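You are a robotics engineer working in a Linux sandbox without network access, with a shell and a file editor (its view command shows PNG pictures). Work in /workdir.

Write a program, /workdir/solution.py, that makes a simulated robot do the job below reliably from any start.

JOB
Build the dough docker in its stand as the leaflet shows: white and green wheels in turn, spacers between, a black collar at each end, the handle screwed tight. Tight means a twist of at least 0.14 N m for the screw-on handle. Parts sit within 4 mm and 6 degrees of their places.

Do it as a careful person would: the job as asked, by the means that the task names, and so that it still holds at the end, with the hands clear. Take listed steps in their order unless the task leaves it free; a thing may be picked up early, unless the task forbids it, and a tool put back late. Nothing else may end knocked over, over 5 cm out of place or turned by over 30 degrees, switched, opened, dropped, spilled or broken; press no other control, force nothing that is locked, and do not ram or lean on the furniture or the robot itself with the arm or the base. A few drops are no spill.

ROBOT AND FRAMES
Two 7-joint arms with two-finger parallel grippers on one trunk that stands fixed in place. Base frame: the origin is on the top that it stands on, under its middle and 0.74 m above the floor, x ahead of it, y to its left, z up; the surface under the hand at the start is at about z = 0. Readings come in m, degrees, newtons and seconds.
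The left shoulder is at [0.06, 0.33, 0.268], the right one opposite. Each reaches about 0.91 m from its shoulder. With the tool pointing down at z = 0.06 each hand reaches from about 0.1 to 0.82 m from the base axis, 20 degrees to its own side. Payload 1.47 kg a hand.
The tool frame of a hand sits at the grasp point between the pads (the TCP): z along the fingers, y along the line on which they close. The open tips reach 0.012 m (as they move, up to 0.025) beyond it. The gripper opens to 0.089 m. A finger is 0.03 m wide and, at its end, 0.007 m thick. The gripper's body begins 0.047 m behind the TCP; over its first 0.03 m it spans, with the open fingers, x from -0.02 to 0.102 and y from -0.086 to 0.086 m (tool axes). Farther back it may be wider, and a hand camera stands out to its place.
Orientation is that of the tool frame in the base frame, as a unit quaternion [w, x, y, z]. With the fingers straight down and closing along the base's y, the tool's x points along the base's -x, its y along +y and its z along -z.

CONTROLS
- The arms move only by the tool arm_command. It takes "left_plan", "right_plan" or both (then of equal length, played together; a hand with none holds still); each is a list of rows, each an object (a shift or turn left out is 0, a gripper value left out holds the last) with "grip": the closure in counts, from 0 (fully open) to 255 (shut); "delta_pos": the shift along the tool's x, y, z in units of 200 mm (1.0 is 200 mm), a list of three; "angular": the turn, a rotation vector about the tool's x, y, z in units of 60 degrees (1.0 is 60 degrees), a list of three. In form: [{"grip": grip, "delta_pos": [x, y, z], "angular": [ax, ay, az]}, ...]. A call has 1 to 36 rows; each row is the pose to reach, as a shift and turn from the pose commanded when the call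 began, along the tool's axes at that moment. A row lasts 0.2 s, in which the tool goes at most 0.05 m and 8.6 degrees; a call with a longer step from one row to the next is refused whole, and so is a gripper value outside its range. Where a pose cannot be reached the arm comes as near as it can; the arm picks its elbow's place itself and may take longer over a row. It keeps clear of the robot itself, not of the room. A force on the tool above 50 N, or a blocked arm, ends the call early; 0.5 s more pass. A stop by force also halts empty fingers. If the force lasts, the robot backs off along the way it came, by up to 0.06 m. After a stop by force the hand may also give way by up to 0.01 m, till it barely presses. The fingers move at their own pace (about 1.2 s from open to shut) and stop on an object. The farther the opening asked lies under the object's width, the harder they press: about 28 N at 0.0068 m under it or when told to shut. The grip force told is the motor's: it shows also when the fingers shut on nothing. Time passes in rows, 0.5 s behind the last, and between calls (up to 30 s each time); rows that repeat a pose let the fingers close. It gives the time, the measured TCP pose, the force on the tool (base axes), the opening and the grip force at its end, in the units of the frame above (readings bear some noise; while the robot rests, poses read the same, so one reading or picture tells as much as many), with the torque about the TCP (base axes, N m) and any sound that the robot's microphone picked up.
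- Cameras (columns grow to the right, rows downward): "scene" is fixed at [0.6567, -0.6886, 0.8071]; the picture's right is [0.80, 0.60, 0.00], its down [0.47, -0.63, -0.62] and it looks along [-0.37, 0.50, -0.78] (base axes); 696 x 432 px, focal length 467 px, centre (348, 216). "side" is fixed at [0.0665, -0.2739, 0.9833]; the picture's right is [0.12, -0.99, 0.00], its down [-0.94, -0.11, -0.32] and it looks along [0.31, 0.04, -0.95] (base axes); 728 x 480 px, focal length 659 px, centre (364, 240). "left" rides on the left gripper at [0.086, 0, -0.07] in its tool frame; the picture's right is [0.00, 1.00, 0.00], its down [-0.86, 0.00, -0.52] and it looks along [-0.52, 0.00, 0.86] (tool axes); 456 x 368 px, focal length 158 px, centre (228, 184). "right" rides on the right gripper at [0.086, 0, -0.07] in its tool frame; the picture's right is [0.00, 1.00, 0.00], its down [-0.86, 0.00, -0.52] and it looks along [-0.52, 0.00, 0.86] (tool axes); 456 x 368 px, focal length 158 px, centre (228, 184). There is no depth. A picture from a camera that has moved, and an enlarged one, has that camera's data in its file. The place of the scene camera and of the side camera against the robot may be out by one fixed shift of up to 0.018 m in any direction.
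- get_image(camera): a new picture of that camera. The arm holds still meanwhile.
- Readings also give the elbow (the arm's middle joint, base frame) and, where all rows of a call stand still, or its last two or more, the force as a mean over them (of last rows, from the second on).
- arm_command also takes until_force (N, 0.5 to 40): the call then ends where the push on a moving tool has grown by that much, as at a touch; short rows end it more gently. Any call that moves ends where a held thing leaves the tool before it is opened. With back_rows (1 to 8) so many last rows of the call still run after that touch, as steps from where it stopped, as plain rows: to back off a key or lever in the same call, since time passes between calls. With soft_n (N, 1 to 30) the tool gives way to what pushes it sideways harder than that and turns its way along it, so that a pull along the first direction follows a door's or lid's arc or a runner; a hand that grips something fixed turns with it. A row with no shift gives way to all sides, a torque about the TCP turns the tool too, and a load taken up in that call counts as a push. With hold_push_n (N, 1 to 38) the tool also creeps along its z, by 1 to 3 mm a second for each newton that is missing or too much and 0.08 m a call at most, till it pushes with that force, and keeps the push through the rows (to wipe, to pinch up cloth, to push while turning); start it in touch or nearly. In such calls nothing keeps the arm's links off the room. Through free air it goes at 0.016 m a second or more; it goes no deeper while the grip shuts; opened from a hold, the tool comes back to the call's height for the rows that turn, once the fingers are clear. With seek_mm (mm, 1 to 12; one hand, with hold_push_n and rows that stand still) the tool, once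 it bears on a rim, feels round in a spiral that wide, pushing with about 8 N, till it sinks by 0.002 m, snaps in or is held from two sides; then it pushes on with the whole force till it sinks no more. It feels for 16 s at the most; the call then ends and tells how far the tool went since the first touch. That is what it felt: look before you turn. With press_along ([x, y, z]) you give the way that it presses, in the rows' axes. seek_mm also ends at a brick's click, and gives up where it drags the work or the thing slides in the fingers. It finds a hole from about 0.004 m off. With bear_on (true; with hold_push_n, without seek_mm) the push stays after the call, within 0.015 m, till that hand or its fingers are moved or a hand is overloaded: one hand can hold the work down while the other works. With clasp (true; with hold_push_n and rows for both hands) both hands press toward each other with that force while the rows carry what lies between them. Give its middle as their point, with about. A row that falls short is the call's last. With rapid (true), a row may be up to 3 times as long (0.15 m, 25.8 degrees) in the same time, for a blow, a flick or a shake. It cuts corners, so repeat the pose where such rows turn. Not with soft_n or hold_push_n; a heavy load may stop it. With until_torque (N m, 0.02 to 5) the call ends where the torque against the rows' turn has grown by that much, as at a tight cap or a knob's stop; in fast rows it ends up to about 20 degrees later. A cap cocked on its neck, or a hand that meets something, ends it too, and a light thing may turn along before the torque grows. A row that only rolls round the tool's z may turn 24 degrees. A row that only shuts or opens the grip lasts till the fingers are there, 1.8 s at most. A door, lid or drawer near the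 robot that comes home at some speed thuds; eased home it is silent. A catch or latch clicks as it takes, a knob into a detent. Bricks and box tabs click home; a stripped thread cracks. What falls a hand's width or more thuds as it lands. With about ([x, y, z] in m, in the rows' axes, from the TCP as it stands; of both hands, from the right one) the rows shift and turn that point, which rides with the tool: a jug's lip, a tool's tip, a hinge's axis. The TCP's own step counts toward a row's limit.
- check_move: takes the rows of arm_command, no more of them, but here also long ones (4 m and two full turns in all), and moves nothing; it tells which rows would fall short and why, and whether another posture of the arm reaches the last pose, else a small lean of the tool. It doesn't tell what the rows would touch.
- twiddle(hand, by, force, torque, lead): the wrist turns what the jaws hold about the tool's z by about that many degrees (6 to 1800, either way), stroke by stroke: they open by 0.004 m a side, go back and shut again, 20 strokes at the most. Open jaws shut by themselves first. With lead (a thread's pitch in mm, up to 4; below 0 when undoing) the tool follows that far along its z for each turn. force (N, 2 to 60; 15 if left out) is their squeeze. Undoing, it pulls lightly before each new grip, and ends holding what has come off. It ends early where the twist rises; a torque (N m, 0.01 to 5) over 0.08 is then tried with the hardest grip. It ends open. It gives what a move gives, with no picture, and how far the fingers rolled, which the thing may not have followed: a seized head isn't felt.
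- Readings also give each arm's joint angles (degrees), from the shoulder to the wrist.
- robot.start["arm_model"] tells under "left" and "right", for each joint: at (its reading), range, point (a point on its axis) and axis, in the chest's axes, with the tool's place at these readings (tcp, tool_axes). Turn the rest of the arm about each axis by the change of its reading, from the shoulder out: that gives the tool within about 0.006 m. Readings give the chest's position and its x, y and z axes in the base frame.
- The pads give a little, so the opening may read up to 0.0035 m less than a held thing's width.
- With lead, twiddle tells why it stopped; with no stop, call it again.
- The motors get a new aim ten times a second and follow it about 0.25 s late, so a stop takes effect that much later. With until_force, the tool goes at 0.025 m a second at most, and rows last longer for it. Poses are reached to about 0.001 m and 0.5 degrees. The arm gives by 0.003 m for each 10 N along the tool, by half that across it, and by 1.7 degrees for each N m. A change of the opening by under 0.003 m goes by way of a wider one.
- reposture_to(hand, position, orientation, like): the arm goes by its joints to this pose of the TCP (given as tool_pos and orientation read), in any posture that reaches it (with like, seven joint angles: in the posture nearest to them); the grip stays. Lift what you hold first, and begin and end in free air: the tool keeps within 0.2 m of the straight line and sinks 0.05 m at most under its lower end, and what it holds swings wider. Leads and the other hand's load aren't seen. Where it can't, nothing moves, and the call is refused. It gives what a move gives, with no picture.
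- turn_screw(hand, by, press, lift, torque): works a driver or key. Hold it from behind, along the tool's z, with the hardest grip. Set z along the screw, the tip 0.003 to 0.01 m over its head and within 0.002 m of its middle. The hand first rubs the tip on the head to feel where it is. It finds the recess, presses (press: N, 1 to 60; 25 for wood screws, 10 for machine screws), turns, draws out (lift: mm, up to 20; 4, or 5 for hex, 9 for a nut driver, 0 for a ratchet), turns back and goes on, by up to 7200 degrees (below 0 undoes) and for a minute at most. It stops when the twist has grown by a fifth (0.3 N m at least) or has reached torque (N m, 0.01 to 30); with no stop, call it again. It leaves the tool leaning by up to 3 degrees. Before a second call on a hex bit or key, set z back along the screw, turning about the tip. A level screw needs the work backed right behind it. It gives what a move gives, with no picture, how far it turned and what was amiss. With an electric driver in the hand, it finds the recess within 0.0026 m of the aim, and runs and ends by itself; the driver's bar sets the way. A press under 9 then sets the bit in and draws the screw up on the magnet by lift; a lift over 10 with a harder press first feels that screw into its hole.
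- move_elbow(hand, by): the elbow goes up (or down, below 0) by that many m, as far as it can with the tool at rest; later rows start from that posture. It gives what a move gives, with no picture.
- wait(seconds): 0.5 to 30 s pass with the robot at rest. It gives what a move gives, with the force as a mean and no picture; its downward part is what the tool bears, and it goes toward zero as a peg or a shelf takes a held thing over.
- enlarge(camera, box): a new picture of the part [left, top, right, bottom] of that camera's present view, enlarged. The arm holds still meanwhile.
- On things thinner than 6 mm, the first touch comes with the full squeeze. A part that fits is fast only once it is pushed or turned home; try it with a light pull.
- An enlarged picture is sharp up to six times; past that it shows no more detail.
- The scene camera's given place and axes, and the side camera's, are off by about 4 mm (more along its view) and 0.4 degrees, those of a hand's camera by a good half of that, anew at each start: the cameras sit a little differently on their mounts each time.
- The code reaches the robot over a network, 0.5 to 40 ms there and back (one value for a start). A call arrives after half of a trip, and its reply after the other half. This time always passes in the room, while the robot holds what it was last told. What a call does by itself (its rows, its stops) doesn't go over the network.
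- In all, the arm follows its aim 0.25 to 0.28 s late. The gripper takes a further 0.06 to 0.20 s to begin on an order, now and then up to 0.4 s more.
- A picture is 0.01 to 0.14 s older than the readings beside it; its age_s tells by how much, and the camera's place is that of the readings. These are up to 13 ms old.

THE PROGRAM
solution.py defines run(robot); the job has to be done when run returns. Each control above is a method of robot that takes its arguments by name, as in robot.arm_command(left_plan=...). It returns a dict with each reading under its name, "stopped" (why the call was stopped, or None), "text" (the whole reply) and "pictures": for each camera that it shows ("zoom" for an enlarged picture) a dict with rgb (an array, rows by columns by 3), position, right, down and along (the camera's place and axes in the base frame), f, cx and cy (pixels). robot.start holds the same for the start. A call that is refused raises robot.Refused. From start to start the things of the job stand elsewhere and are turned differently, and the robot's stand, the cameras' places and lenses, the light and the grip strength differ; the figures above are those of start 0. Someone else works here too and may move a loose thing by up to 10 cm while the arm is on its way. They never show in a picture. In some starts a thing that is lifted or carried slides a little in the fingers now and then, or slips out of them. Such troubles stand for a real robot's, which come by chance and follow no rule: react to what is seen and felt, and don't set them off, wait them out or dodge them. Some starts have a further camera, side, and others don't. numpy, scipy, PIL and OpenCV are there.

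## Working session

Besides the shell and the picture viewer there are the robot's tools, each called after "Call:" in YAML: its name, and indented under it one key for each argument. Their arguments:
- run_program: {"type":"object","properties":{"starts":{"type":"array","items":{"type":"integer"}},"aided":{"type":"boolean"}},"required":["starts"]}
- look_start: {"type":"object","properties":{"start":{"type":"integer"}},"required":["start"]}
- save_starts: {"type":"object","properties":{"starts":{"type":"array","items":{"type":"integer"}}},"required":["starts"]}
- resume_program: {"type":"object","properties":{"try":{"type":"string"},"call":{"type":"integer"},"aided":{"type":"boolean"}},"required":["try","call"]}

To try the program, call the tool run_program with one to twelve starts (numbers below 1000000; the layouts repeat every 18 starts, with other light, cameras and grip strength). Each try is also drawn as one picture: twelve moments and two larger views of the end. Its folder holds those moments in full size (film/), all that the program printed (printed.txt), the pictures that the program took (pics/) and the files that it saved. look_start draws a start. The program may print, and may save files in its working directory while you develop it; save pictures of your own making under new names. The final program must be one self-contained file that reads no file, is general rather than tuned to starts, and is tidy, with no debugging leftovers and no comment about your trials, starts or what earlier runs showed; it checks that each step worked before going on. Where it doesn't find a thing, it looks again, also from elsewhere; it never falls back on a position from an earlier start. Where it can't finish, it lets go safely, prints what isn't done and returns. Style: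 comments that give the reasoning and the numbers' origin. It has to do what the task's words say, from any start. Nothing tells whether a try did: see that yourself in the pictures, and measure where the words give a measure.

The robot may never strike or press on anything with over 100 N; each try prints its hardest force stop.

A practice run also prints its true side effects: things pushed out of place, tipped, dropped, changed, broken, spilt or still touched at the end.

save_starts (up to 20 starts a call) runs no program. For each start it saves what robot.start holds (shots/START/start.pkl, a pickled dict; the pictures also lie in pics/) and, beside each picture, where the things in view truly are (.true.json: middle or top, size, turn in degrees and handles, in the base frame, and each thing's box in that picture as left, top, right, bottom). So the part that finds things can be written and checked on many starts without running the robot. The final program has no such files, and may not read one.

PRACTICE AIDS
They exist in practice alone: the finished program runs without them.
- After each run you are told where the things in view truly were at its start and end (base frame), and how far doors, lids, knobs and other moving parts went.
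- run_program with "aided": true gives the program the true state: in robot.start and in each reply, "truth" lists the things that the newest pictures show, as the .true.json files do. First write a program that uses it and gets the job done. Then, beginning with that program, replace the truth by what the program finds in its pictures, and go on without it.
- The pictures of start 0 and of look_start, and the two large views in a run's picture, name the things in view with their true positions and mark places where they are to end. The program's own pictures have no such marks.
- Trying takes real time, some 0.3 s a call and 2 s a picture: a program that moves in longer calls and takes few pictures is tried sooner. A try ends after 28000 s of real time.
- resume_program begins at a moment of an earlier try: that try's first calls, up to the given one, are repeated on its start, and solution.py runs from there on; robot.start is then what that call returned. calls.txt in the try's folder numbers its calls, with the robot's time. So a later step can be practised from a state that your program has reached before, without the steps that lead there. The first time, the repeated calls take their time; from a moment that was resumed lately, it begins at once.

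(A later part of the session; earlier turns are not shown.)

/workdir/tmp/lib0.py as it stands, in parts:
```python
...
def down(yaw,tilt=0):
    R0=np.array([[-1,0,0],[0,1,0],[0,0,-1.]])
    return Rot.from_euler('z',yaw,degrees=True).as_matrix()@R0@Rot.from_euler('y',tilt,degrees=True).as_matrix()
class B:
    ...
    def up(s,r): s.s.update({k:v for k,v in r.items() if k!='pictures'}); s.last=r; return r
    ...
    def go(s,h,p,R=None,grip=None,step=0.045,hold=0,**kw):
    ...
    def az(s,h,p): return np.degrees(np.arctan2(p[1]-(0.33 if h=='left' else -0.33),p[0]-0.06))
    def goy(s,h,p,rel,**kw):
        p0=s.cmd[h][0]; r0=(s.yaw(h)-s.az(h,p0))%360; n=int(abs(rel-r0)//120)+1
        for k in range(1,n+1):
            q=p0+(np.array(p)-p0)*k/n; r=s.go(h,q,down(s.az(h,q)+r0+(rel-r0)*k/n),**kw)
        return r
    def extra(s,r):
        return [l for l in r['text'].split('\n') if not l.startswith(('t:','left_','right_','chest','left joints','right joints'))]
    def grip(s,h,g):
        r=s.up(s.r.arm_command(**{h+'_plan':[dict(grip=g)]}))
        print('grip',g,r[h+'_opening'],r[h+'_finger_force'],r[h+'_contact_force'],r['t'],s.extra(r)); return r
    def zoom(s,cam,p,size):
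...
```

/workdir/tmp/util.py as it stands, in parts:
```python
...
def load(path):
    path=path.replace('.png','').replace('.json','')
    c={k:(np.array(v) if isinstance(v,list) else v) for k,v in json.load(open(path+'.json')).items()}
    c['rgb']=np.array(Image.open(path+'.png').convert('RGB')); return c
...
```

```bash
cd /workdir && cat src/x_collect.py tmp/util.py tmp/t4.py tmp/mont.py; nproc; free -g
```

```text
import pickle
def run(robot):
    readings=dict(robot.start)
    arms={n:Arm(robot,n,readings) for n in SHOULDER}
    boards=find_boards(robot.start['pictures'].values())
    mid=np.mean(boards,0); u=unit(boards[0]-boards[1]); back=np.array([-u[1],u[0]]); back*=np.sign(back@mid)
    arm=min(arms.values(),key=lambda a:a.radius(mid)); idle=arms[OTHER[arm.name]]
    best=[]
    for az in idle.azimuth(mid)+np.arange(-90,91,10):
        p=idle.shoulder+0.26*heading(az); e=idle.shoulder-0.16*heading(az)
        if max((p-mid)@back,(e-mid)@back)>0.26 or abs((p-mid)@u)>max(0.5,abs((idle.shoulder-mid)@u)) or np.linalg.norm(p)<0.2: continue
        best.append((min(np.linalg.norm(p-b) for b in boards+[mid]),az,p))
    d,az,p=max(best,key=lambda b:b[0]); print('park',idle.name,d,az,p)
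    print(idle.travel((at(p,0.40),az+180,0)),idle.reply['text'].split('\n')[-1][:200],idle.read('joint angles'))
    pics={}
    def go(goal):
        ok=arm.travel(goal); print(np.round(goal[0],3),round(goal[1]),ok,np.round((arm.pos-goal[0])*1000,1),arm.read('joint angles'),[l for l in arm.reply['text'].split('\n') if 'reach' in l or 'stopped in' in l])
    yaw=bearing(-back)
    go((at(mid+0.05*back,0.42),yaw,0)); pics['over']=arm.look(at(mid,0),0.42)
    for i,b in enumerate(boards):
        go((at(b,0.32),arm.azimuth(b)+180,0)); pics[f'board{i}']=arm.look(at(b,0.03),0.19)
    go((at(mid,0.32),arm.azimuth(mid)+180,0)); pics['stand']=arm.look(at(mid,0.0),0.19)
    pickle.dump(pics,open('survey.pkl','wb'))
import sys,json,pickle,glob; sys.path.insert(0,'/workdir/src')
import numpy as np
from PIL import Image
np.set_printoptions(precision=4,suppress=True,linewidth=200)
def load(path):
    path=path.replace('.png','').replace('.json','')
    c={k:(np.array(v) if isinstance(v,list) else v) for k,v in json.load(open(path+'.json')).items()}
    c['rgb']=np.array(Image.open(path+'.png').convert('RGB')); return c
def mont(ims,n,out='/workdir/tmp/a.png'):
    ims=[np.clip(i,0,255).astype(np.uint8) for i in ims]; ims=[np.dstack([i]*3) if i.ndim==2 else i for i in ims]
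    H=max(i.shape[0] for i in ims);W=max(i.shape[1] for i in ims); M=np.zeros((H*((len(ims)+n-1)//n),W*n,3),np.uint8)
    for k,i in enumerate(ims): M[k//n*H:k//n*H+i.shape[0],k%n*W:k%n*W+i.shape[1]]=i
    Image.fromarray(M).save(out)
from util import *
exec(open('/workdir/src/a_base.py').read()+open('/workdir/src/c_find.py').read())
import time
L=pickle.load(open('layouts.pkl','rb')); N={'collar':'end collar','spacer':'spacer','white':'fine pin wheel','green':'coarse pin wheel','handle':'screw-on handle'}
ims=[]
for s in range(8):
    S=pickle.load(open(f'../runs/008_start{s}/survey.pkl','rb')); cast=colour_cast(S['over'])
    for p in S.values(): p['cast']=cast
    B=find_boards(pickle.load(open(f'../shots/{s}/start.pkl','rb'))['pictures'].values()); mid=np.mean(B,0)
    st=spot_stand(S['over'],mid,0.15); print(s,'stand',st,spot_stand(S['stand'],mid,0.12),spot_leaflet(S['over'],*st))
    t0=time.time()
    for k,m,half in(('board0',B[0],.17),('board1',B[1],.17),('over',mid,.36)):
        o=[]
        for kind in N:
            F=spot_handles(S[k],m,half,.02) if kind=='handle' else spot_rings(S[k],kind,m,half,.03)
            T=np.array([t['centre'][:2] for t in L[s] if t['name']==N[kind]])
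            e=[np.linalg.norm(T-p[:2],axis=1).min()*1000 for p,_ in F]
            o.append(kind[0]+':'+' '.join('%.2f/%s'%(sc,'%.0f'%x if x<12 else 'FALSE') for (p,sc),x in zip(F,e)))
        print('   ',' | '.join(o))
    k='board0' if s in(0,1,2,3,4,5,6,7) else 'board1'
    ims+=[likeness(S[k],S[k]['rgb'].astype(float),'handle')*255]
mont(ims,4)
import sys,numpy as np
from PIL import Image, ImageDraw
out=sys.argv[1]; n=int(sys.argv[2]); fs=sys.argv[3:]
ims=[Image.open(f).convert('RGB') for f in fs]
W=max(i.width for i in ims);H=max(i.height for i in ims)
M=Image.new('RGB',(W*n,H*((len(ims)+n-1)//n)))
for k,i in enumerate(ims):
    ImageDraw.Draw(i).text((2,2),fs[k].split('/')[-1],fill=(255,0,0))
    M.paste(i,(k%n*W,k//n*H))
M.save(out)
2
               total        used        free      shared  buff/cache   available
Mem:               3           0           3           0           0           3
Swap:              0           0           0
```

View /workdir/start0/pics/000_scene.png

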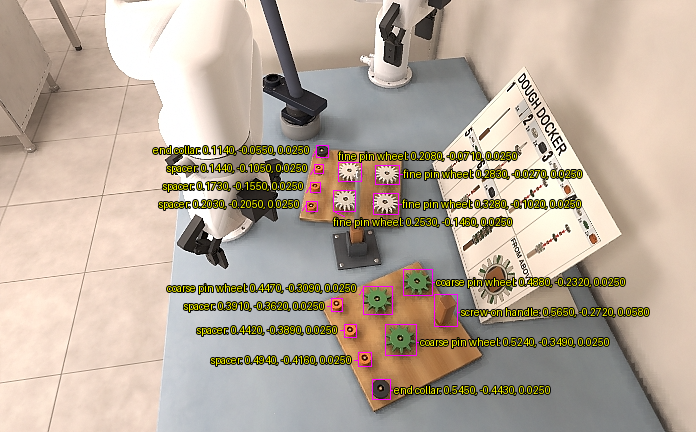

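```bash
cd /workdir && ls runs/006_start0/pics runs/005_start0/pics && cat runs/006_start0/calls.txt | cut -c1-200 | head -80 && python3 -c "
import pickle
L=pickle.load(open('tmp/layouts.pkl','rb'))
print(type(L)); 
for t in L[0]: print(t)
"
```

```text
runs/005_start0/pics:
000_left.json
000_left.png
000_right.json
000_right.png
000_scene.json
000_scene.png
000_side.json
000_side.png
004_zoom.json
004_zoom.png
006_zoom.json
006_zoom.png
008_zoom.json
008_zoom.png
011_zoom.json
011_zoom.png
014_zoom.json
014_zoom.png
016_zoom.json
016_zoom.png
018_zoom.json
018_zoom.png
020_zoom.json
020_zoom.png
023_zoom.json
023_zoom.png
025_zoom.json
025_zoom.png
027_zoom.json
027_zoom.png
029_zoom.json
029_zoom.png
031_zoom.json
031_zoom.png
035_zoom.json
035_zoom.png

runs/006_start0/pics:
000_left.json
000_left.png
000_right.json
000_right.png
000_scene.json
000_scene.png
000_side.json
000_side.png
005_zoom.json
005_zoom.png
008_zoom.json
008_zoom.png
012_zoom.json
012_zoom.png
015_zoom.json
015_zoom.png
016_zoom.json
016_zoom.png
019_zoom.json
019_zoom.png
023_zoom.json
023_zoom.png
026_zoom.json
026_zoom.png
030_zoom.json
030_zoom.png
033_zoom.json
033_zoom.png
034_zoom.json
034_zoom.png
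037_zoom.json
037_zoom.png
041_zoom.json
041_zoom.png
044_zoom.json
044_zoom.png
048_zoom.json
048_zoom.png
051_zoom.json
051_zoom.png
052_zoom.json
052_zoom.png
055_zoom.json
055_zoom.png
059_zoom.json
059_zoom.png
062_zoom.json
062_zoom.png
066_zoom.json
066_zoom.png
069_zoom.json
069_zoom.png
070_zoom.json
070_zoom.png
073_zoom.json
073_zoom.png
1 2.7 s arm_command
2 5.3 s arm_command
3 6.8 s arm_command
4 6.9 s enlarge
5 8.9 s arm_command
6 10.3 s arm_command
7 10.3 s enlarge
8 12.1 s arm_command
9 14.2 s arm_command
10 14.2 s enlarge
11 18.3 s arm_command
12 18.4 s enlarge
13 18.4 s enlarge
14 19.8 s arm_command
15 21.1 s arm_command
16 21.1 s enlarge
17 22.4 s arm_command
18 24.0 s arm_command
19 24.0 s enlarge
20 26.2 s arm_command
21 28.1 s arm_command
22 28.1 s enlarge
23 29.9 s arm_command
24 31.0 s arm_command
25 31.0 s enlarge
26 35.2 s arm_command
27 35.3 s enlarge
28 35.3 s enlarge
29 36.7 s arm_command
30 37.8 s arm_command
31 37.9 s enlarge
32 39.8 s arm_command
33 41.5 s arm_command
34 41.5 s enlarge
35 43.6 s arm_command
36 45.1 s arm_command
37 45.2 s enlarge
38 46.9 s arm_command
39 48.7 s arm_command
40 48.7 s enlarge
41 52.9 s arm_command
42 52.9 s enlarge
43 53.0 s enlarge
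44 54.1 s arm_command
45 55.2 s arm_command
46 55.3 s enlarge
47 57.6 s arm_command
48 59.2 s arm_command
49 59.2 s enlarge
50 62.2 s arm_command
51 64.0 s arm_command
52 64.0 s enlarge
53 65.8 s arm_command
54 67.5 s arm_command
55 67.5 s enlarge
56 71.7 s arm_command
57 71.8 s enlarge
58 71.8 s enlarge
59 73.2 s arm_command
60 74.5 s arm_command
61 74.5 s enlarge
<class 'dict'>
{'name': 'end collar', 'centre': [0.545, -0.443, 0.025], 'size': [0.03, 0.03, 0.01], 'yaw': -28.0, 'tilt': 0, 'foot_top_z': [0.02, 0.03], 'box': [106, 193, 117, 202]}
{'name': 'fine pin wheel', 'centre': [0.283, -0.027, 0.025], 'size': [0.055, 0.055, 0.01], 'yaw': -52.0, 'tilt': 0, 'foot_top_z': [0.02, 0.03], 'box': [227, 102, 249, 126]}
{'name': 'spacer', 'centre': [0.494, -0.416, 0.025], 'size': [0.022, 0.022, 0.009], 'yaw': -14.0, 'tilt': 0, 'foot_top_z': [0.02, 0.029], 'box': [110, 181, 119, 188]}
{'name': 'coarse pin wheel', 'centre': [0.488, -0.232, 0.025], 'size': [0.055, 0.053, 0.01], 'yaw': -7.0, 'tilt': 0, 'foot_top_z': [0.02, 0.03], 'box': [163, 176, 180, 191]}
{'name': 'spacer', 'centre': [0.442, -0.389, 0.025], 'size': [0.022, 0.022, 0.009], 'yaw': 0.0, 'tilt': 0, 'foot_top_z': [0.02, 0.029]}
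{'name': 'fine pin wheel', 'centre': [0.328, -0.102, 0.025], 'size': [0.055, 0.055, 0.01], 'yaw': -24.0, 'tilt': 0, 'foot_top_z': [0.02, 0.03], 'box': [199, 121, 220, 143]}
{'name': 'spacer', 'centre': [0.391, -0.362, 0.025], 'size': [0.022, 0.022, 0.009], 'yaw': 14.0, 'tilt': 0, 'foot_top_z': [0.02, 0.029], 'box': [115, 150, 125, 158]}
{'name': 'coarse pin wheel', 'centre': [0.524, -0.349, 0.025], 'size': [0.055, 0.053, 0.01], 'yaw': 21.0, 'tilt': 0, 'foot_top_z': [0.02, 0.03], 'box': [129, 186, 146, 200]}
{'name': 'spacer', 'centre': [0.144, -0.105, 0.025], 'size': [0.022, 0.022, 0.009], 'yaw': -3.0, 'tilt': 0, 'foot_top_z': [0.02, 0.029], 'box': [197, 32, 208, 47]}
{'name': 'fine pin wheel', 'centre': [0.208, -0.071, 0.025], 'size': [0.055, 0.055, 0.01], 'yaw': 4.0, 'tilt': 0, 'foot_top_z': [0.02, 0.03], 'box': [208, 63, 232, 92]}
{'name': 'spacer', 'centre': [0.173, -0.155, 0.025], 'size': [0.022, 0.022, 0.009], 'yaw': 11.0, 'tilt': 0, 'foot_top_z': [0.02, 0.029], 'box': [175, 51, 186, 65]}
{'name': 'coarse pin wheel', 'centre': [0.447, -0.309, 0.025], 'size': [0.055, 0.053, 0.01], 'yaw': 49.0, 'tilt': 0, 'foot_top_z': [0.02, 0.03], 'box': [134, 164, 153, 180]}
{'name': 'spacer', 'centre': [0.203, -0.205, 0.025], 'size': [0.022, 0.022, 0.009], 'yaw': 25.0, 'tilt': 0, 'foot_top_z': [0.02, 0.029], 'box': [155, 68, 166, 81]}
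{'name': 'fine pin wheel', 'centre': [0.253, -0.146, 0.025], 'size': [0.055, 0.055, 0.01], 'yaw': 32.0, 'tilt': 0, 'foot_top_z': [0.02, 0.03], 'box': [177, 87, 201, 112]}
{'name': 'end collar', 'centre': [0.114, -0.055, 0.025], 'size': [0.03, 0.03, 0.01], 'yaw': 39.0, 'tilt': 0, 'foot_top_z': [0.02, 0.03], 'box': [219, 8, 235, 31]}
{'name': 'screw-on handle', 'centre': [0.565, -0.272, 0.058], 'size': [0.024, 0.024, 0.075], 'yaw': -28.0, 'tilt': 0, 'foot_top_z': [0.02, 0.095], 'box': [154, 199, 167, 213]}
```

```bash
cd /workdir/runs/006_start0/pics && python3 /workdir/tmp/mont.py /workdir/tmp/a.png 4 005_zoom.png 008_zoom.png 012_zoom.png 015_zoom.png 023_zoom.png 026_zoom.png 030_zoom.png 033_zoom.png 041_zoom.png 044_zoom.png 048_zoom.png 051_zoom.png 059_zoom.png 062_zoom.png 066_zoom.png 069_zoom.png; cat 012_zoom.json; python3 -c "
from PIL import Image
print(Image.open('/workdir/tmp/a.png').size)"; cat /workdir/tmp/lib0.py; ls /workdir/runs/006_start0; cat /workdir/runs/006_start0/solution.py 2>/dev/null | tail -60
```

```text
{"position": [0.369, -0.3074, 0.3403], "right": [-0.9365, -0.3505, 0.0003], "down": [-0.3001, 0.8024, 0.5158], "along": [-0.1811, 0.4831, -0.8567], "f": 699.7, "cx": 234.6, "cy": 22.4, "age_s": 0.019}(1824, 1472)
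import numpy as np, time, pickle
from scipy.spatial.transform import Rotation as Rot
np.set_printoptions(precision=4,suppress=True,linewidth=200)
def q2R(q): return Rot.from_quat([q[1],q[2],q[3],q[0]]).as_matrix()
def down(yaw,tilt=0):
    R0=np.array([[-1,0,0],[0,1,0],[0,0,-1.]])
    return Rot.from_euler('z',yaw,degrees=True).as_matrix()@R0@Rot.from_euler('y',tilt,degrees=True).as_matrix()
class B:
    def __init__(s,robot):
        s.r=robot; s.s=dict(robot.start); s.cmd={h:s.pose(h) for h in ('left','right')}
    def up(s,r): s.s.update({k:v for k,v in r.items() if k!='pictures'}); s.last=r; return r
    def pose(s,h): return np.array(s.s[h+'_tool_pos']),q2R(s.s[h+'_orientation'])
    def go(s,h,p,R=None,grip=None,step=0.045,hold=0,**kw):
        p0,R0=s.cmd[h]; R=R0 if R is None else R; p=np.array(p,float)
        d=R0.T@(np.array(p)-p0); w=Rot.from_matrix(R0.T@R).as_rotvec(degrees=True)
        n=int(max(1,np.ceil(np.linalg.norm(d)/step),np.ceil(np.linalg.norm(w)/8)))
        rows=[dict(delta_pos=(d*k/n/0.2).tolist(),angular=(w*k/n/60).tolist()) for k in range(1,n+1)]
        rows+=[dict(rows[-1]) for _ in range(hold)]
        if grip is not None:
            for r in rows: r['grip']=grip
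        t=time.time()
        r=s.up(s.r.arm_command(**{h+'_plan':rows},**kw))
        s.cmd[h]=s.pose(h) if r['stopped'] or 'out of reach' in r['text'] else (p,R)
        print('go',h,np.array(p),'err',((s.pose(h)[0]-p)*1000).round(1),'ang',Rot.from_matrix(R.T@s.pose(h)[1]).as_rotvec(degrees=True).round(2),'F',r[h+'_contact_force'],r[h+'_torque'],'open',r[h+'_opening'],r[h+'_finger_force'],'stop',r['stopped'],'t',r['t'],s.extra(r))
        return r
    def yaw(s,h):
        R=s.cmd[h][1]; return np.degrees(np.arctan2(-R[1,0],-R[0,0]))
    def az(s,h,p): return np.degrees(np.arctan2(p[1]-(0.33 if h=='left' else -0.33),p[0]-0.06))
    def goy(s,h,p,rel,**kw):
        p0=s.cmd[h][0]; r0=(s.yaw(h)-s.az(h,p0))%360; n=int(abs(rel-r0)//120)+1
        for k in range(1,n+1):
            q=p0+(np.array(p)-p0)*k/n; r=s.go(h,q,down(s.az(h,q)+r0+(rel-r0)*k/n),**kw)
        return r
    def extra(s,r):
        return [l for l in r['text'].split('\n') if not l.startswith(('t:','left_','right_','chest','left joints','right joints'))]
    def grip(s,h,g):
        r=s.up(s.r.arm_command(**{h+'_plan':[dict(grip=g)]}))
        print('grip',g,r[h+'_opening'],r[h+'_finger_force'],r[h+'_contact_force'],r['t'],s.extra(r)); return r
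    def zoom(s,cam,p,size):
        if cam in ('left','right'):
            P,R=s.pose(cam)
            c=dict(position=P+R@[0.086,0,-0.07],right=R@[0,1,0],down=R@[-0.8563,0,-0.5165],along=R@[-0.5165,0,0.8563],f=158,cx=228,cy=184); H,W=368,456
        else:
            c=s.r.start['pictures'][cam];H,W=c['rgb'].shape[:2]
        q=np.array(p)-c['position']; z=q@c['along']; u=c['cx']+c['f']*(q@c['right'])/z; v=c['cy']+c['f']*(q@c['down'])/z
        w=size*c['f']/z/2; hh=w*H/W
        box=[int(max(0,u-w)),int(max(0,v-hh)),int(min(W,u+w)),int(min(H,v+hh))]
        r=s.r.enlarge(camera=cam,box=box); return r['pictures']['zoom']
calls.txt
film
film.png
pics
printed.txt
solution.py
    def __init__(s,robot):
        s.r=robot; s.s=dict(robot.start); s.cmd={h:s.pose(h) for h in ('left','right')}
    def up(s,r): s.s.update({k:v for k,v in r.items() if k!='pictures'}); s.last=r; return r
    def pose(s,h): return np.array(s.s[h+'_tool_pos']),q2R(s.s[h+'_orientation'])
    def go(s,h,p,R=None,grip=None,step=0.045,hold=0,**kw):
        p0,R0=s.cmd[h]; R=R0 if R is None else R; p=np.array(p,float)
        d=R0.T@(np.array(p)-p0); w=Rot.from_matrix(R0.T@R).as_rotvec(degrees=True)
        n=int(max(1,np.ceil(np.linalg.norm(d)/step),np.ceil(np.linalg.norm(w)/8)))
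        rows=[dict(delta_pos=(d*k/n/0.2).tolist(),angular=(w*k/n/60).tolist()) for k in range(1,n+1)]
        rows+=[dict(rows[-1]) for _ in range(hold)]
        if grip is not None:
            for r in rows: r['grip']=grip
        t=time.time()
        r=s.up(s.r.arm_command(**{h+'_plan':rows},**kw))
        s.cmd[h]=s.pose(h) if r['stopped'] or 'out of reach' in r['text'] else (p,R)
        print('go',h,np.array(p),'err',((s.pose(h)[0]-p)*1000).round(1),'ang',Rot.from_matrix(R.T@s.pose(h)[1]).as_rotvec(degrees=True).round(2),'F',r[h+'_contact_force'],r[h+'_torque'],'open',r[h+'_opening'],r[h+'_finger_force'],'stop',r['stopped'],'t',r['t'],s.extra(r))
        return r
    def yaw(s,h):
        R=s.cmd[h][1]; return np.degrees(np.arctan2(-R[1,0],-R[0,0]))
    def az(s,h,p): return np.degrees(np.arctan2(p[1]-(0.33 if h=='left' else -0.33),p[0]-0.06))
    def goy(s,h,p,rel,**kw):
        p0=s.cmd[h][0]; r0=(s.yaw(h)-s.az(h,p0))%360; n=int(abs(rel-r0)//120)+1
        for k in range(1,n+1):
            q=p0+(np.array(p)-p0)*k/n; r=s.go(h,q,down(s.az(h,q)+r0+(rel-r0)*k/n),**kw)
        return r
    def extra(s,r):
        return [l for l in r['text'].split('\n') if not l.startswith(('t:','left_','right_','chest','left joints','right joints'))]
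    def grip(s,h,g):
        r=s.up(s.r.arm_command(**{h+'_plan':[dict(grip=g)]}))
        print('grip',g,r[h+'_opening'],r[h+'_finger_force'],r[h+'_contact_force'],r['t'],s.extra(r)); return r
    def zoom(s,cam,p,size):
        if cam in ('left','right'):
            P,R=s.pose(cam)
            c=dict(position=P+R@[0.086,0,-0.07],right=R@[0,1,0],down=R@[-0.8563,0,-0.5165],along=R@[-0.5165,0,0.8563],f=158,cx=228,cy=184); H,W=368,456
        else:
            c=s.r.start['pictures'][cam];H,W=c['rgb'].shape[:2]
        q=np.array(p)-c['position']; z=q@c['along']; u=c['cx']+c['f']*(q@c['right'])/z; v=c['cy']+c['f']*(q@c['down'])/z
        w=size*c['f']/z/2; hh=w*H/W
        box=[int(max(0,u-w)),int(max(0,v-hh)),int(min(W,u+w)),int(min(H,v+hh))]
        r=s.r.enlarge(camera=cam,box=box); return r['pictures']['zoom']
def run(robot):
    b=B(robot); A=np.array([0.3394,-0.2257,0.241]); h='right'
    b.go('left',[0.3,0.25,0.38],down(0))
    for P,g,z,rel in [((0.545,-0.443),110,0.042,90),((0.253,-0.146),40,0.039,90),((0.494,-0.416),130,0.042,90),((0.524,-0.349),40,0.039,90)]:
        b.goy(h,[P[0],P[1],0.29],rel,grip=g)
        b.go(h,[P[0],P[1],0.08])
        P3=np.array([P[0],P[1],0.03])
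        b.zoom(h,P3,0.1)
        b.go(h,[P[0],P[1],z],until_force=8)
        b.grip(h,255)
        b.zoom(h,P3,0.08)
        b.go(h,[P[0],P[1],0.29])
        b.goy(h,[A[0],A[1],0.27],90)
        b.zoom(h,A+[0,0,0.008],0.08)
        b.go(h,[A[0],A[1],0.18],until_force=8)
        b.zoom(h,b.pose(h)[0]-[0,0,0.01],0.08)
        b.zoom('scene',b.pose(h)[0]-[0,0,0.01],0.3)
        b.grip(h,g)
        b.go(h,[A[0],A[1],0.29])
        b.zoom('scene',A-[0,0,0.1],0.3)
```

View /workdir/tmp/a.png

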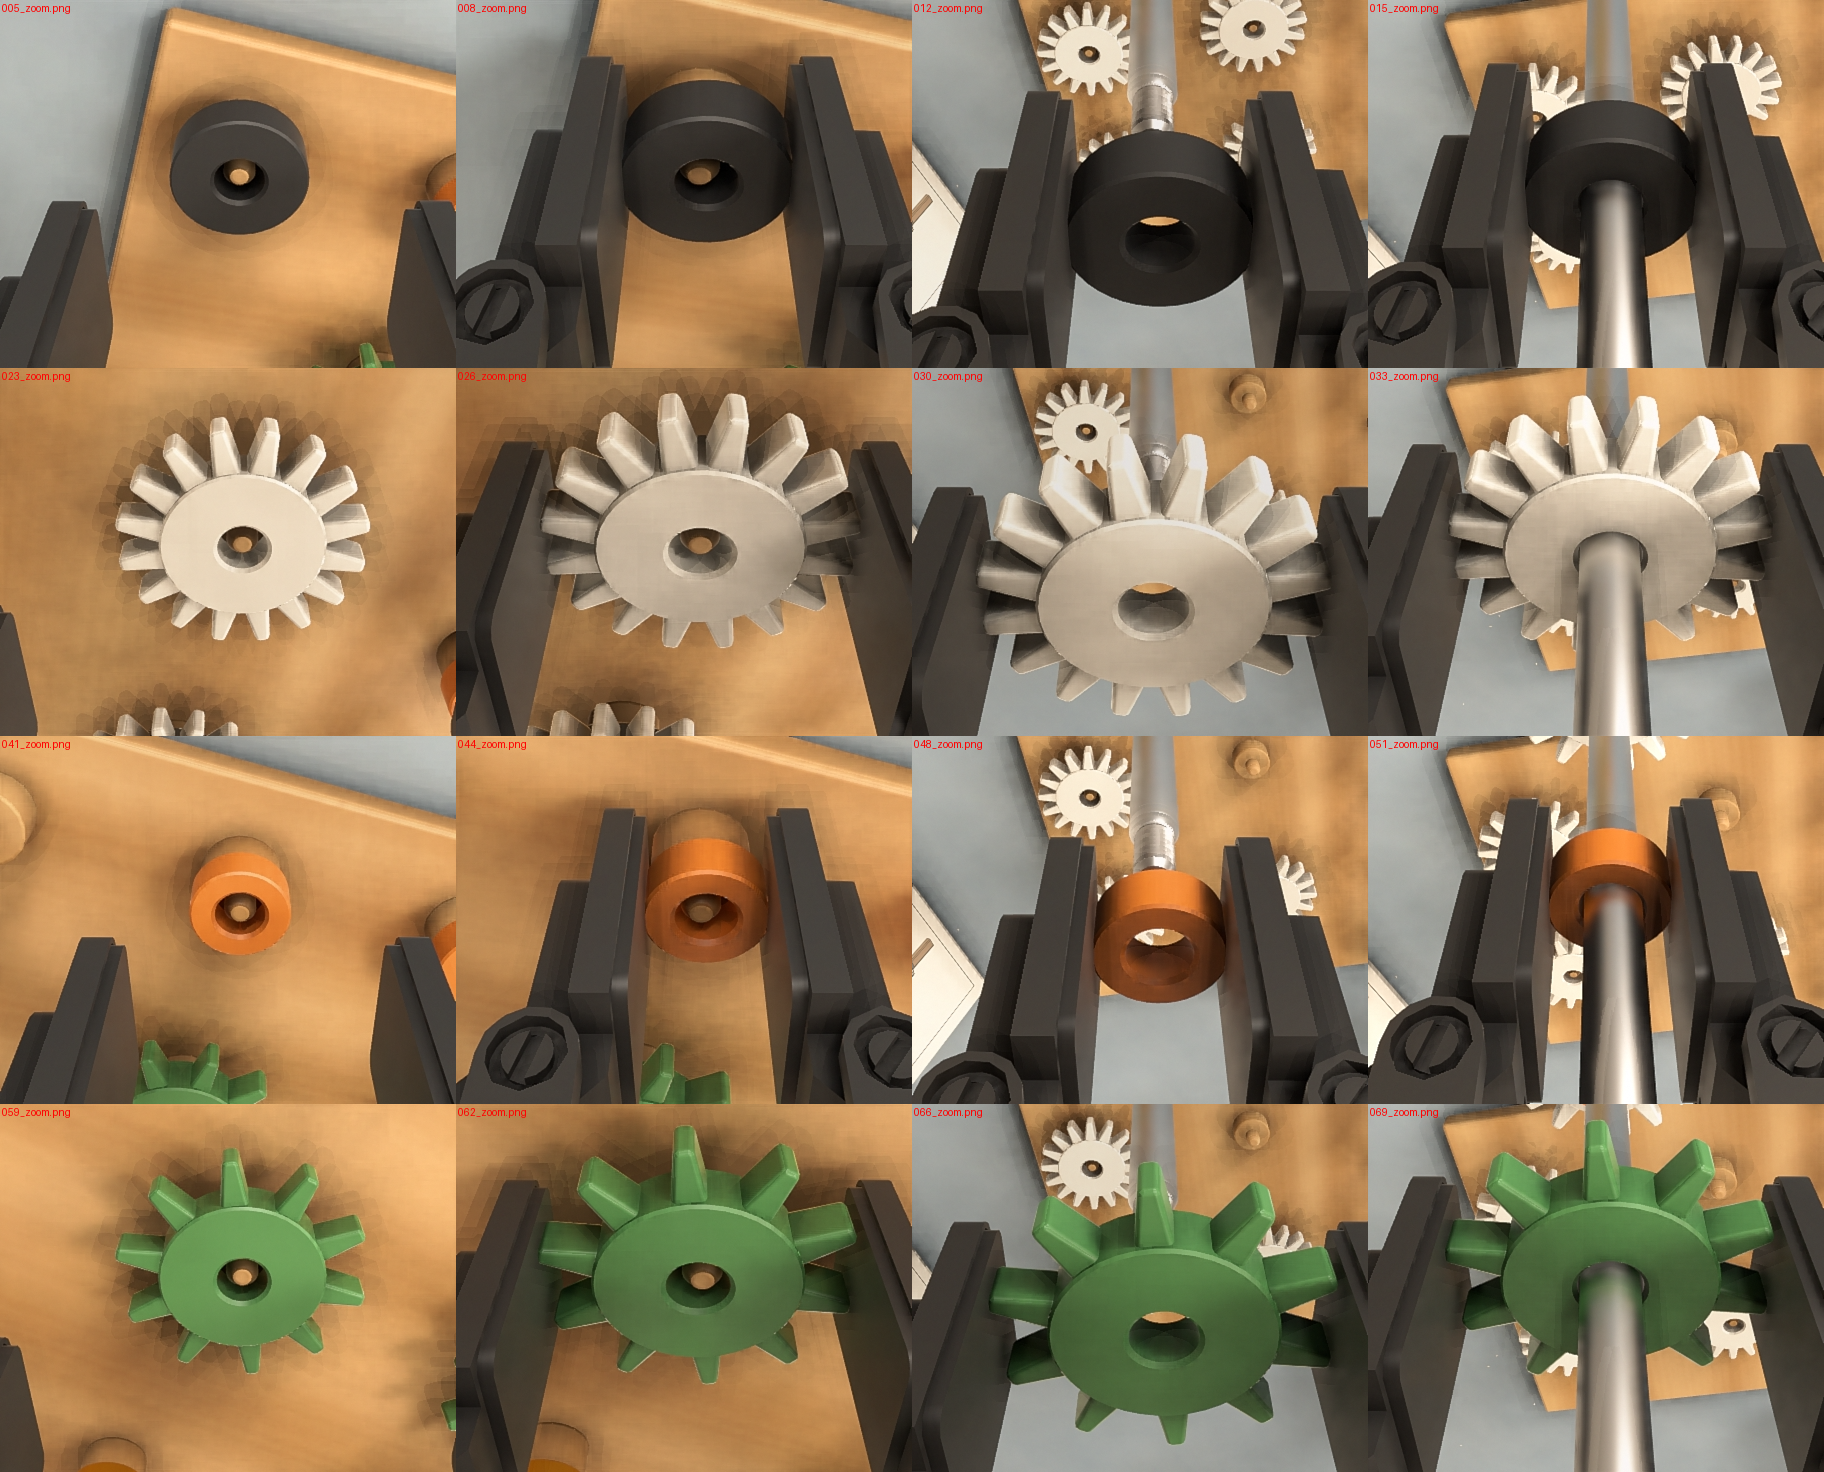

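```bash
cd /workdir && cat tmp/lib0.py > solution.py && cat >> solution.py <<'EOF'
def run(robot):
    b=B(robot); A=np.array([0.3394,-0.2257,0.239]); h='right'
    b.go('left',[0.3,0.25,0.38],down(0))
    P=(0.565,-0.272)
    rel=(-28+90-b.az(h,P))%360
    b.goy(h,[P[0],P[1],0.29],rel,grip=110)
    b.go(h,[P[0],P[1],0.15])
    b.zoom(h,[P[0],P[1],0.07],0.14)
    b.go(h,[P[0],P[1],0.12])
    b.zoom(h,[P[0],P[1],0.07],0.14)
    b.go(h,[P[0],P[1],0.075],until_force=8)
    b.zoom(h,[P[0],P[1],0.06],0.14)
    b.grip(h,255)
    b.zoom(h,[P[0],P[1],0.06],0.14)
    b.go(h,[P[0],P[1],0.32])
    b.goy(h,[A[0],A[1],0.31],180)
    b.zoom(h,A+[0,0,0.03],0.14)
    b.zoom('scene',A+[0,0,0.03],0.3)
    b.go(h,[A[0],A[1],0.27],until_force=4)
    b.zoom(h,A+[0,0,0.03],0.14)
    b.zoom('scene',A+[0,0,0.03],0.3)
    r=b.up(robot.twiddle(hand=h,by=720,force=15,torque=0.2,lead=1.25)); print(r['text'])
    b.zoom(h,A+[0,0,0.03],0.14)
    b.zoom('scene',A+[0,0,0.03],0.3)
EOF
```

```text
(no output)
```

Call:
run_program:
  starts: [0]

```text
start 0: the program ran to its end; ended at 70 s after 21 calls; force stops 0; side effects: none; picture: runs/009_start0/film.png
truly, at the start (base frame, m): end collar middle [0.545, -0.443, 0.025], turned -28.0 degrees; fine pin wheel middle [0.283, -0.027, 0.025], turned -52.0 degrees; spacer middle [0.494, -0.416, 0.025], turned -14.0 degrees; coarse pin wheel middle [0.488, -0.232, 0.025], turned -7.0 degrees; spacer middle [0.442, -0.389, 0.025], turned 0.0 degrees; fine pin wheel middle [0.328, -0.102, 0.025], turned -24.0 degrees; spacer middle [0.391, -0.362, 0.025], turned 14.0 degrees; coarse pin wheel middle [0.524, -0.349, 0.025], turned 21.0 degrees; spacer middle [0.144, -0.105, 0.025], turned -3.0 degrees; fine pin wheel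 middle [0.208, -0.071, 0.025], turned 4.0 degrees; spacer middle [0.173, -0.155, 0.025], turned 11.0 degrees; coarse pin wheel middle [0.447, -0.309, 0.025], turned 49.0 degrees; spacer middle [0.203, -0.205, 0.025], turned 25.0 degrees; fine pin wheel middle [0.253, -0.146, 0.025], turned 32.0 degrees; end collar middle [0.114, -0.055, 0.025], turned 39.0 degrees; screw-on handle middle [0.565, -0.272, 0.058], turned -28.0 degrees
truly, at the end (base frame, m): end collar middle [0.545, -0.443, 0.025], turned -28.0 degrees; fine pin wheel middle [0.283, -0.027, 0.025], turned -52.0 degrees; spacer middle [0.493, -0.416, 0.025], turned -14.0 degrees; coarse pin wheel middle [0.488, -0.232, 0.025], turned -7.0 degrees; spacer middle [0.442, -0.389, 0.025], turned 0.0 degrees; fine pin wheel middle [0.328, -0.102, 0.025], turned -24.0 degrees; spacer middle [0.391, -0.362, 0.025], turned 14.0 degrees; coarse pin wheel middle [0.524, -0.35, 0.025], turned 21.0 degrees; spacer middle [0.144, -0.105, 0.025], turned -3.0 degrees; fine pin wheel middle [0.208, -0.071, 0.025], turned 4.0 degrees; spacer middle [0.173, -0.155, 0.025], turned 11.0 degrees; coarse pin wheel middle [0.447, -0.309, 0.025], turned 49.0 degrees; spacer middle [0.203, -0.205, 0.025], turned 25.0 degrees; fine pin wheel middle [0.253, -0.146, 0.025], turned 32.0 degrees; end collar middle [0.114, -0.055, 0.025], turned 39.0 degrees; screw-on handle middle [0.339, -0.226, 0.269], turned 110.0 degrees
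 F [0.2, 0.4, -1.3] [-0.01, 0.0, -0.03] open 0.0886 0.2 stop None t 2.7 []
go right [ 0.565 -0.272  0.29 ] err [ 0.8 -0.5 -2.4] ang [-0.28  0.24 -0.01] F [0.1, -0.8, 0.0] [0.01, 0.0, 0.0] open 0.0509 0.0 stop None t 5.0 []
go right [ 0.565 -0.272  0.15 ] err [-0.4 -1.4  0.6] ang [-0.06  0.1   0.15] F [-1.0, -0.4, 0.1] [0.0, -0.01, -0.01] open 0.0509 0.0 stop None t 6.5 []
go right [ 0.565 -0.272  0.12 ] err [-0.2 -2.1  0.5] ang [-0.06  0.1   0.15] F [0.0, -0.3, 0.3] [0.0, 0.02, -0.01] open 0.0509 0.0 stop None t 7.3 []
go right [ 0.565 -0.272  0.075] err [-0.2 -2.3 -0.7] ang [-0.06  0.1   0.15] F [0.1, 0.0, -0.8] [0.01, -0.01, 0.02] open 0.0509 0.0 stop None t 9.7 []
grip 255 0.0238 27.8 [-0.1, -0.8, -0.3] 11.3 []
go right [ 0.565 -0.272  0.32 ] err [-1.5 -2.5 -0.9] ang [-0.06  0.1   0.15] F [1.5, -0.7, -0.6] [-0.02, -0.02, 0.02] open 0.0238 28.0 stop None t 13.1 []
go right [ 0.4522 -0.2489  0.315 ] err [ 0.7 -0.1  0.3] ang [0.05 0.1  0.34] F [0.1, -0.2, -0.3] [0.0, 0.03, 0.03] open 0.0238 28.1 stop None t 15.5 []
go right [ 0.3394 -0.2257  0.31  ] err [ 0.6 -1.8  0.5] ang [ 0.25 -0.07  0.3 ] F [0.3, 0.6, -0.5] [-0.02, -0.01, -0.04] open 0.0238 27.8 stop None t 17.8 []
go right [ 0.3394 -0.2257  0.27  ] err [ 0.4 -1.  20.2] ang [0.21 0.15 0.32] F [0.6, 0.4, 0.1] [-0.05, -0.07, 0.01] open 0.0238 27.8 stop stopped in row 1 (right hand): the force on the tool changed by as much as was asked; the commanded pose now lies on the row's line, as far along as the tool got t 19.7 ["stopped in row 1 (right hand): the force on the tool changed by as much as was asked; the commanded pose now lies on the row's line, as far along as the tool got"]
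t: 69.4
left_tool_pos: [0.3024, 0.2491, 0.3791]
left_orientation: [0.0, -0.001, 1.0, 0.0]
left_contact_force: [0.2, -0.4, -0.4]
left_mean force: [0.06, 0.11, -0.2]
left_torque: [-0.05, -0.03, -0.01]
left_opening: 0.0886
left_finger_force: 0.1
left_joint angles: [44.4, -44.0, -14.9, 126.9, -10.4, 96.1, -147.5]
left_elbow: [-0.0487, 0.4568, 0.5161]
right_tool_pos: [0.3402, -0.2245, 0.2883]
right_orientation: [0.001, -0.175, 0.985, -0.002]
right_contact_force: [-0.5, -1.5, 0.0]
right_mean force: [-0.14, -0.04, 0.0]
right_torque: [-0.01, 0.03, 0.03]
right_opening: 0.0368
right_finger_force: 0.1
right_joint angles: [-32.5, -48.4, 37.4, 137.0, 26.9, 85.1, 152.0]
right_elbow: [-0.083, -0.1973, 0.4931]
chest position: [-0.0, -0.0, 0.2682]
chest axes: [[1.0, 0.0, 0.0], [0.0, 1.0, 0.0], [0.0, 0.0, 1.0]]
fingers rolled: 720.0
strokes: 5
```

```bash
cd /workdir/runs/009_start0/pics && ls; python3 /workdir/tmp/mont.py /workdir/tmp/a.png 4 $(ls *zoom.png)
```

```text
000_left.json
000_left.png
000_right.json
000_right.png
000_scene.json
000_scene.png
000_side.json
000_side.png
005_zoom.json
005_zoom.png
007_zoom.json
007_zoom.png
009_zoom.json
009_zoom.png
012_zoom.json
012_zoom.png
017_zoom.json
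017_zoom.png
018_zoom.json
018_zoom.png
020_zoom.json
020_zoom.png
021_zoom.json
021_zoom.png
024_zoom.json
024_zoom.png
025_zoom.json
025_zoom.png
```

View /workdir/tmp/a.png

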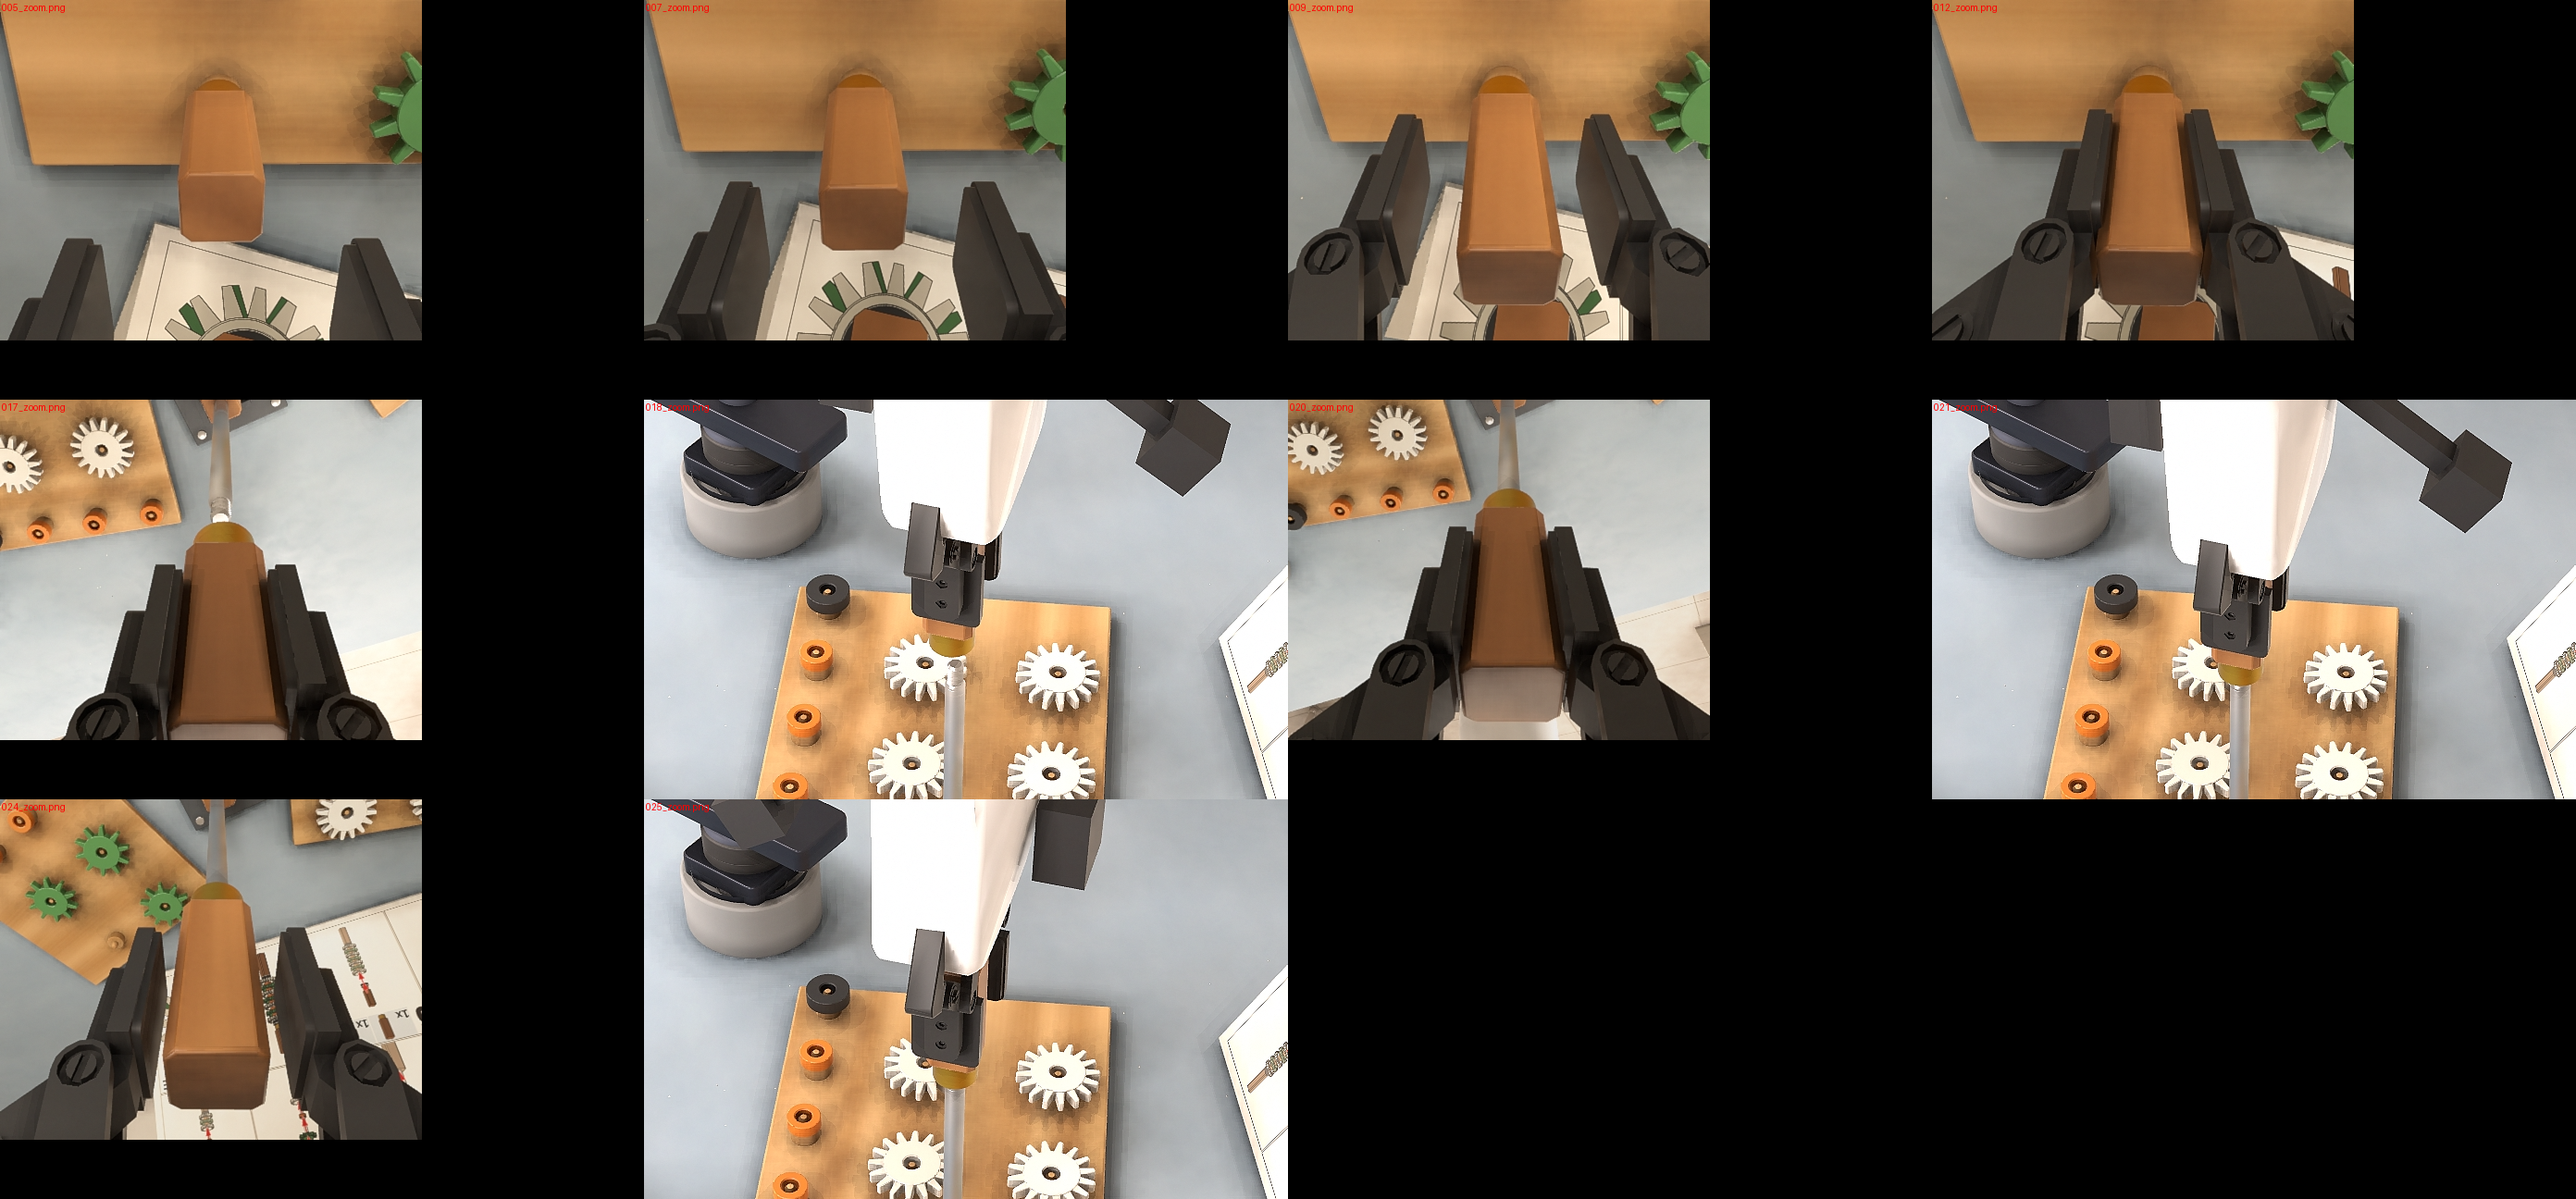

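```bash
cd /workdir && cat runs/009_start0/calls.txt | tail -5; cat tmp/lib0.py > solution.py && cat >> solution.py <<'EOF'
def run(robot):
    b=B(robot); A=np.array([0.3394,-0.2257,0.239]); h='right'
    for k in range(4):
        r=b.up(robot.twiddle(hand=h,by=720,force=15,torque=0.2,lead=1.5)); print(r['t'],r['right_tool_pos'],r['right_torque'],r['right_contact_force'],r['stopped'],b.extra(r),[ (k,v) for k,v in r.items() if not k.startswith(('left','right','text','chest'))])
        b.zoom(h,A+[0,0,0.03],0.14)
        if r['stopped']: break
    b.zoom('scene',A+[0,0,0.0],0.2)
EOF
```

```text
17 19.7 s enlarge
18 19.8 s enlarge
19 69.4 s twiddle
20 69.5 s enlarge
21 69.5 s enlarge
```

Call:
resume_program:
  try: "009_start0"
  call: 19

```text
start 0: the program crashed; ended at 148 s after 4 calls; force stops 0; side effects: none; picture: runs/010_start0/film.png
truly, at the start (base frame, m): end collar middle [0.545, -0.443, 0.025], turned -28.0 degrees; fine pin wheel middle [0.283, -0.027, 0.025], turned -52.0 degrees; spacer middle [0.494, -0.416, 0.025], turned -14.0 degrees; coarse pin wheel middle [0.488, -0.232, 0.025], turned -7.0 degrees; spacer middle [0.442, -0.389, 0.025], turned 0.0 degrees; fine pin wheel middle [0.328, -0.102, 0.025], turned -24.0 degrees; spacer middle [0.391, -0.362, 0.025], turned 14.0 degrees; coarse pin wheel middle [0.524, -0.349, 0.025], turned 21.0 degrees; spacer middle [0.144, -0.105, 0.025], turned -3.0 degrees; fine pin wheel middle [0.208, -0.071, 0.025], turned 4.0 degrees; spacer middle [0.173, -0.155, 0.025], turned 11.0 degrees; coarse pin wheel middle [0.447, -0.309, 0.025], turned 49.0 degrees; spacer middle [0.203, -0.205, 0.025], turned 25.0 degrees; fine pin wheel middle [0.253, -0.146, 0.025], turned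 32.0 degrees; end collar middle [0.114, -0.055, 0.025], turned 39.0 degrees; screw-on handle middle [0.565, -0.272, 0.058], turned -28.0 degrees
truly, at the end (base frame, m): end collar middle [0.545, -0.443, 0.025], turned -28.0 degrees; fine pin wheel middle [0.283, -0.027, 0.025], turned -52.0 degrees; spacer middle [0.493, -0.416, 0.025], turned -14.0 degrees; coarse pin wheel middle [0.488, -0.232, 0.025], turned -7.0 degrees; spacer middle [0.442, -0.389, 0.025], turned 0.0 degrees; fine pin wheel middle [0.328, -0.102, 0.025], turned -24.0 degrees; spacer middle [0.391, -0.362, 0.025], turned 14.0 degrees; coarse pin wheel middle [0.524, -0.35, 0.025], turned 21.0 degrees; spacer middle [0.144, -0.105, 0.025], turned -3.0 degrees; fine pin wheel middle [0.208, -0.071, 0.025], turned 4.0 degrees; spacer middle [0.173, -0.155, 0.025], turned 11.0 degrees; coarse pin wheel middle [0.447, -0.309, 0.025], turned 49.0 degrees; spacer middle [0.203, -0.205, 0.025], turned 25.0 degrees; fine pin wheel middle [0.253, -0.146, 0.025], turned 32.0 degrees; end collar middle [0.114, -0.055, 0.025], turned 39.0 degrees; screw-on handle middle [0.34, -0.226, 0.266], turned -114.0 degrees
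128.8 [0.3399, -0.2231, 0.2853] [0.0, 0.03, -0.04] [-0.3, 0.2, -0.6] None ['fingers rolled: 720.0', 'strokes: 5'] [('stopped', None), ('t', 128.8), ('fingers rolled', 720.0), ('strokes', 5), ('pictures', {})]
147.9 [0.3385, -0.2229, 0.285] [-0.01, 0.02, 0.02] [0.3, 0.1, 0.6] the arm was blocked; the commanded pose is now the measured one ['the right upper arm leant on something, up to 54 N', 'hardest press of base, trunk or arm so far: 33 N', 'stops so far: 1', 'stopped: the arm was blocked; the commanded pose is now the measured one', 'fingers rolled: 224.0', 'strokes: 2'] [('stopped', 'the arm was blocked; the commanded pose is now the measured one'), ('t', 147.9), ('the right upper arm leant on something, up to 54 N', ''), ('hardest press of base, trunk or arm so far', '33 N'), ('stops so far', 1), ('fingers rolled', 224.0), ('strokes', 2), ('pictures', {})]
Traceback (most recent call last):
  File "solution.py", line 55, in run
    b.zoom('scene',A+[0,0,0.0],0.2)
    ~~~~~~^^^^^^^^^^^^^^^^^^^^^^^^^
  File "solution.py", line 44, in zoom
    c=s.r.start['pictures'][cam];H,W=c['rgb'].shape[:2]
      ~~~~~~~~~~~~~~~~~~~~~^^^^^
KeyError: 'scene'
```

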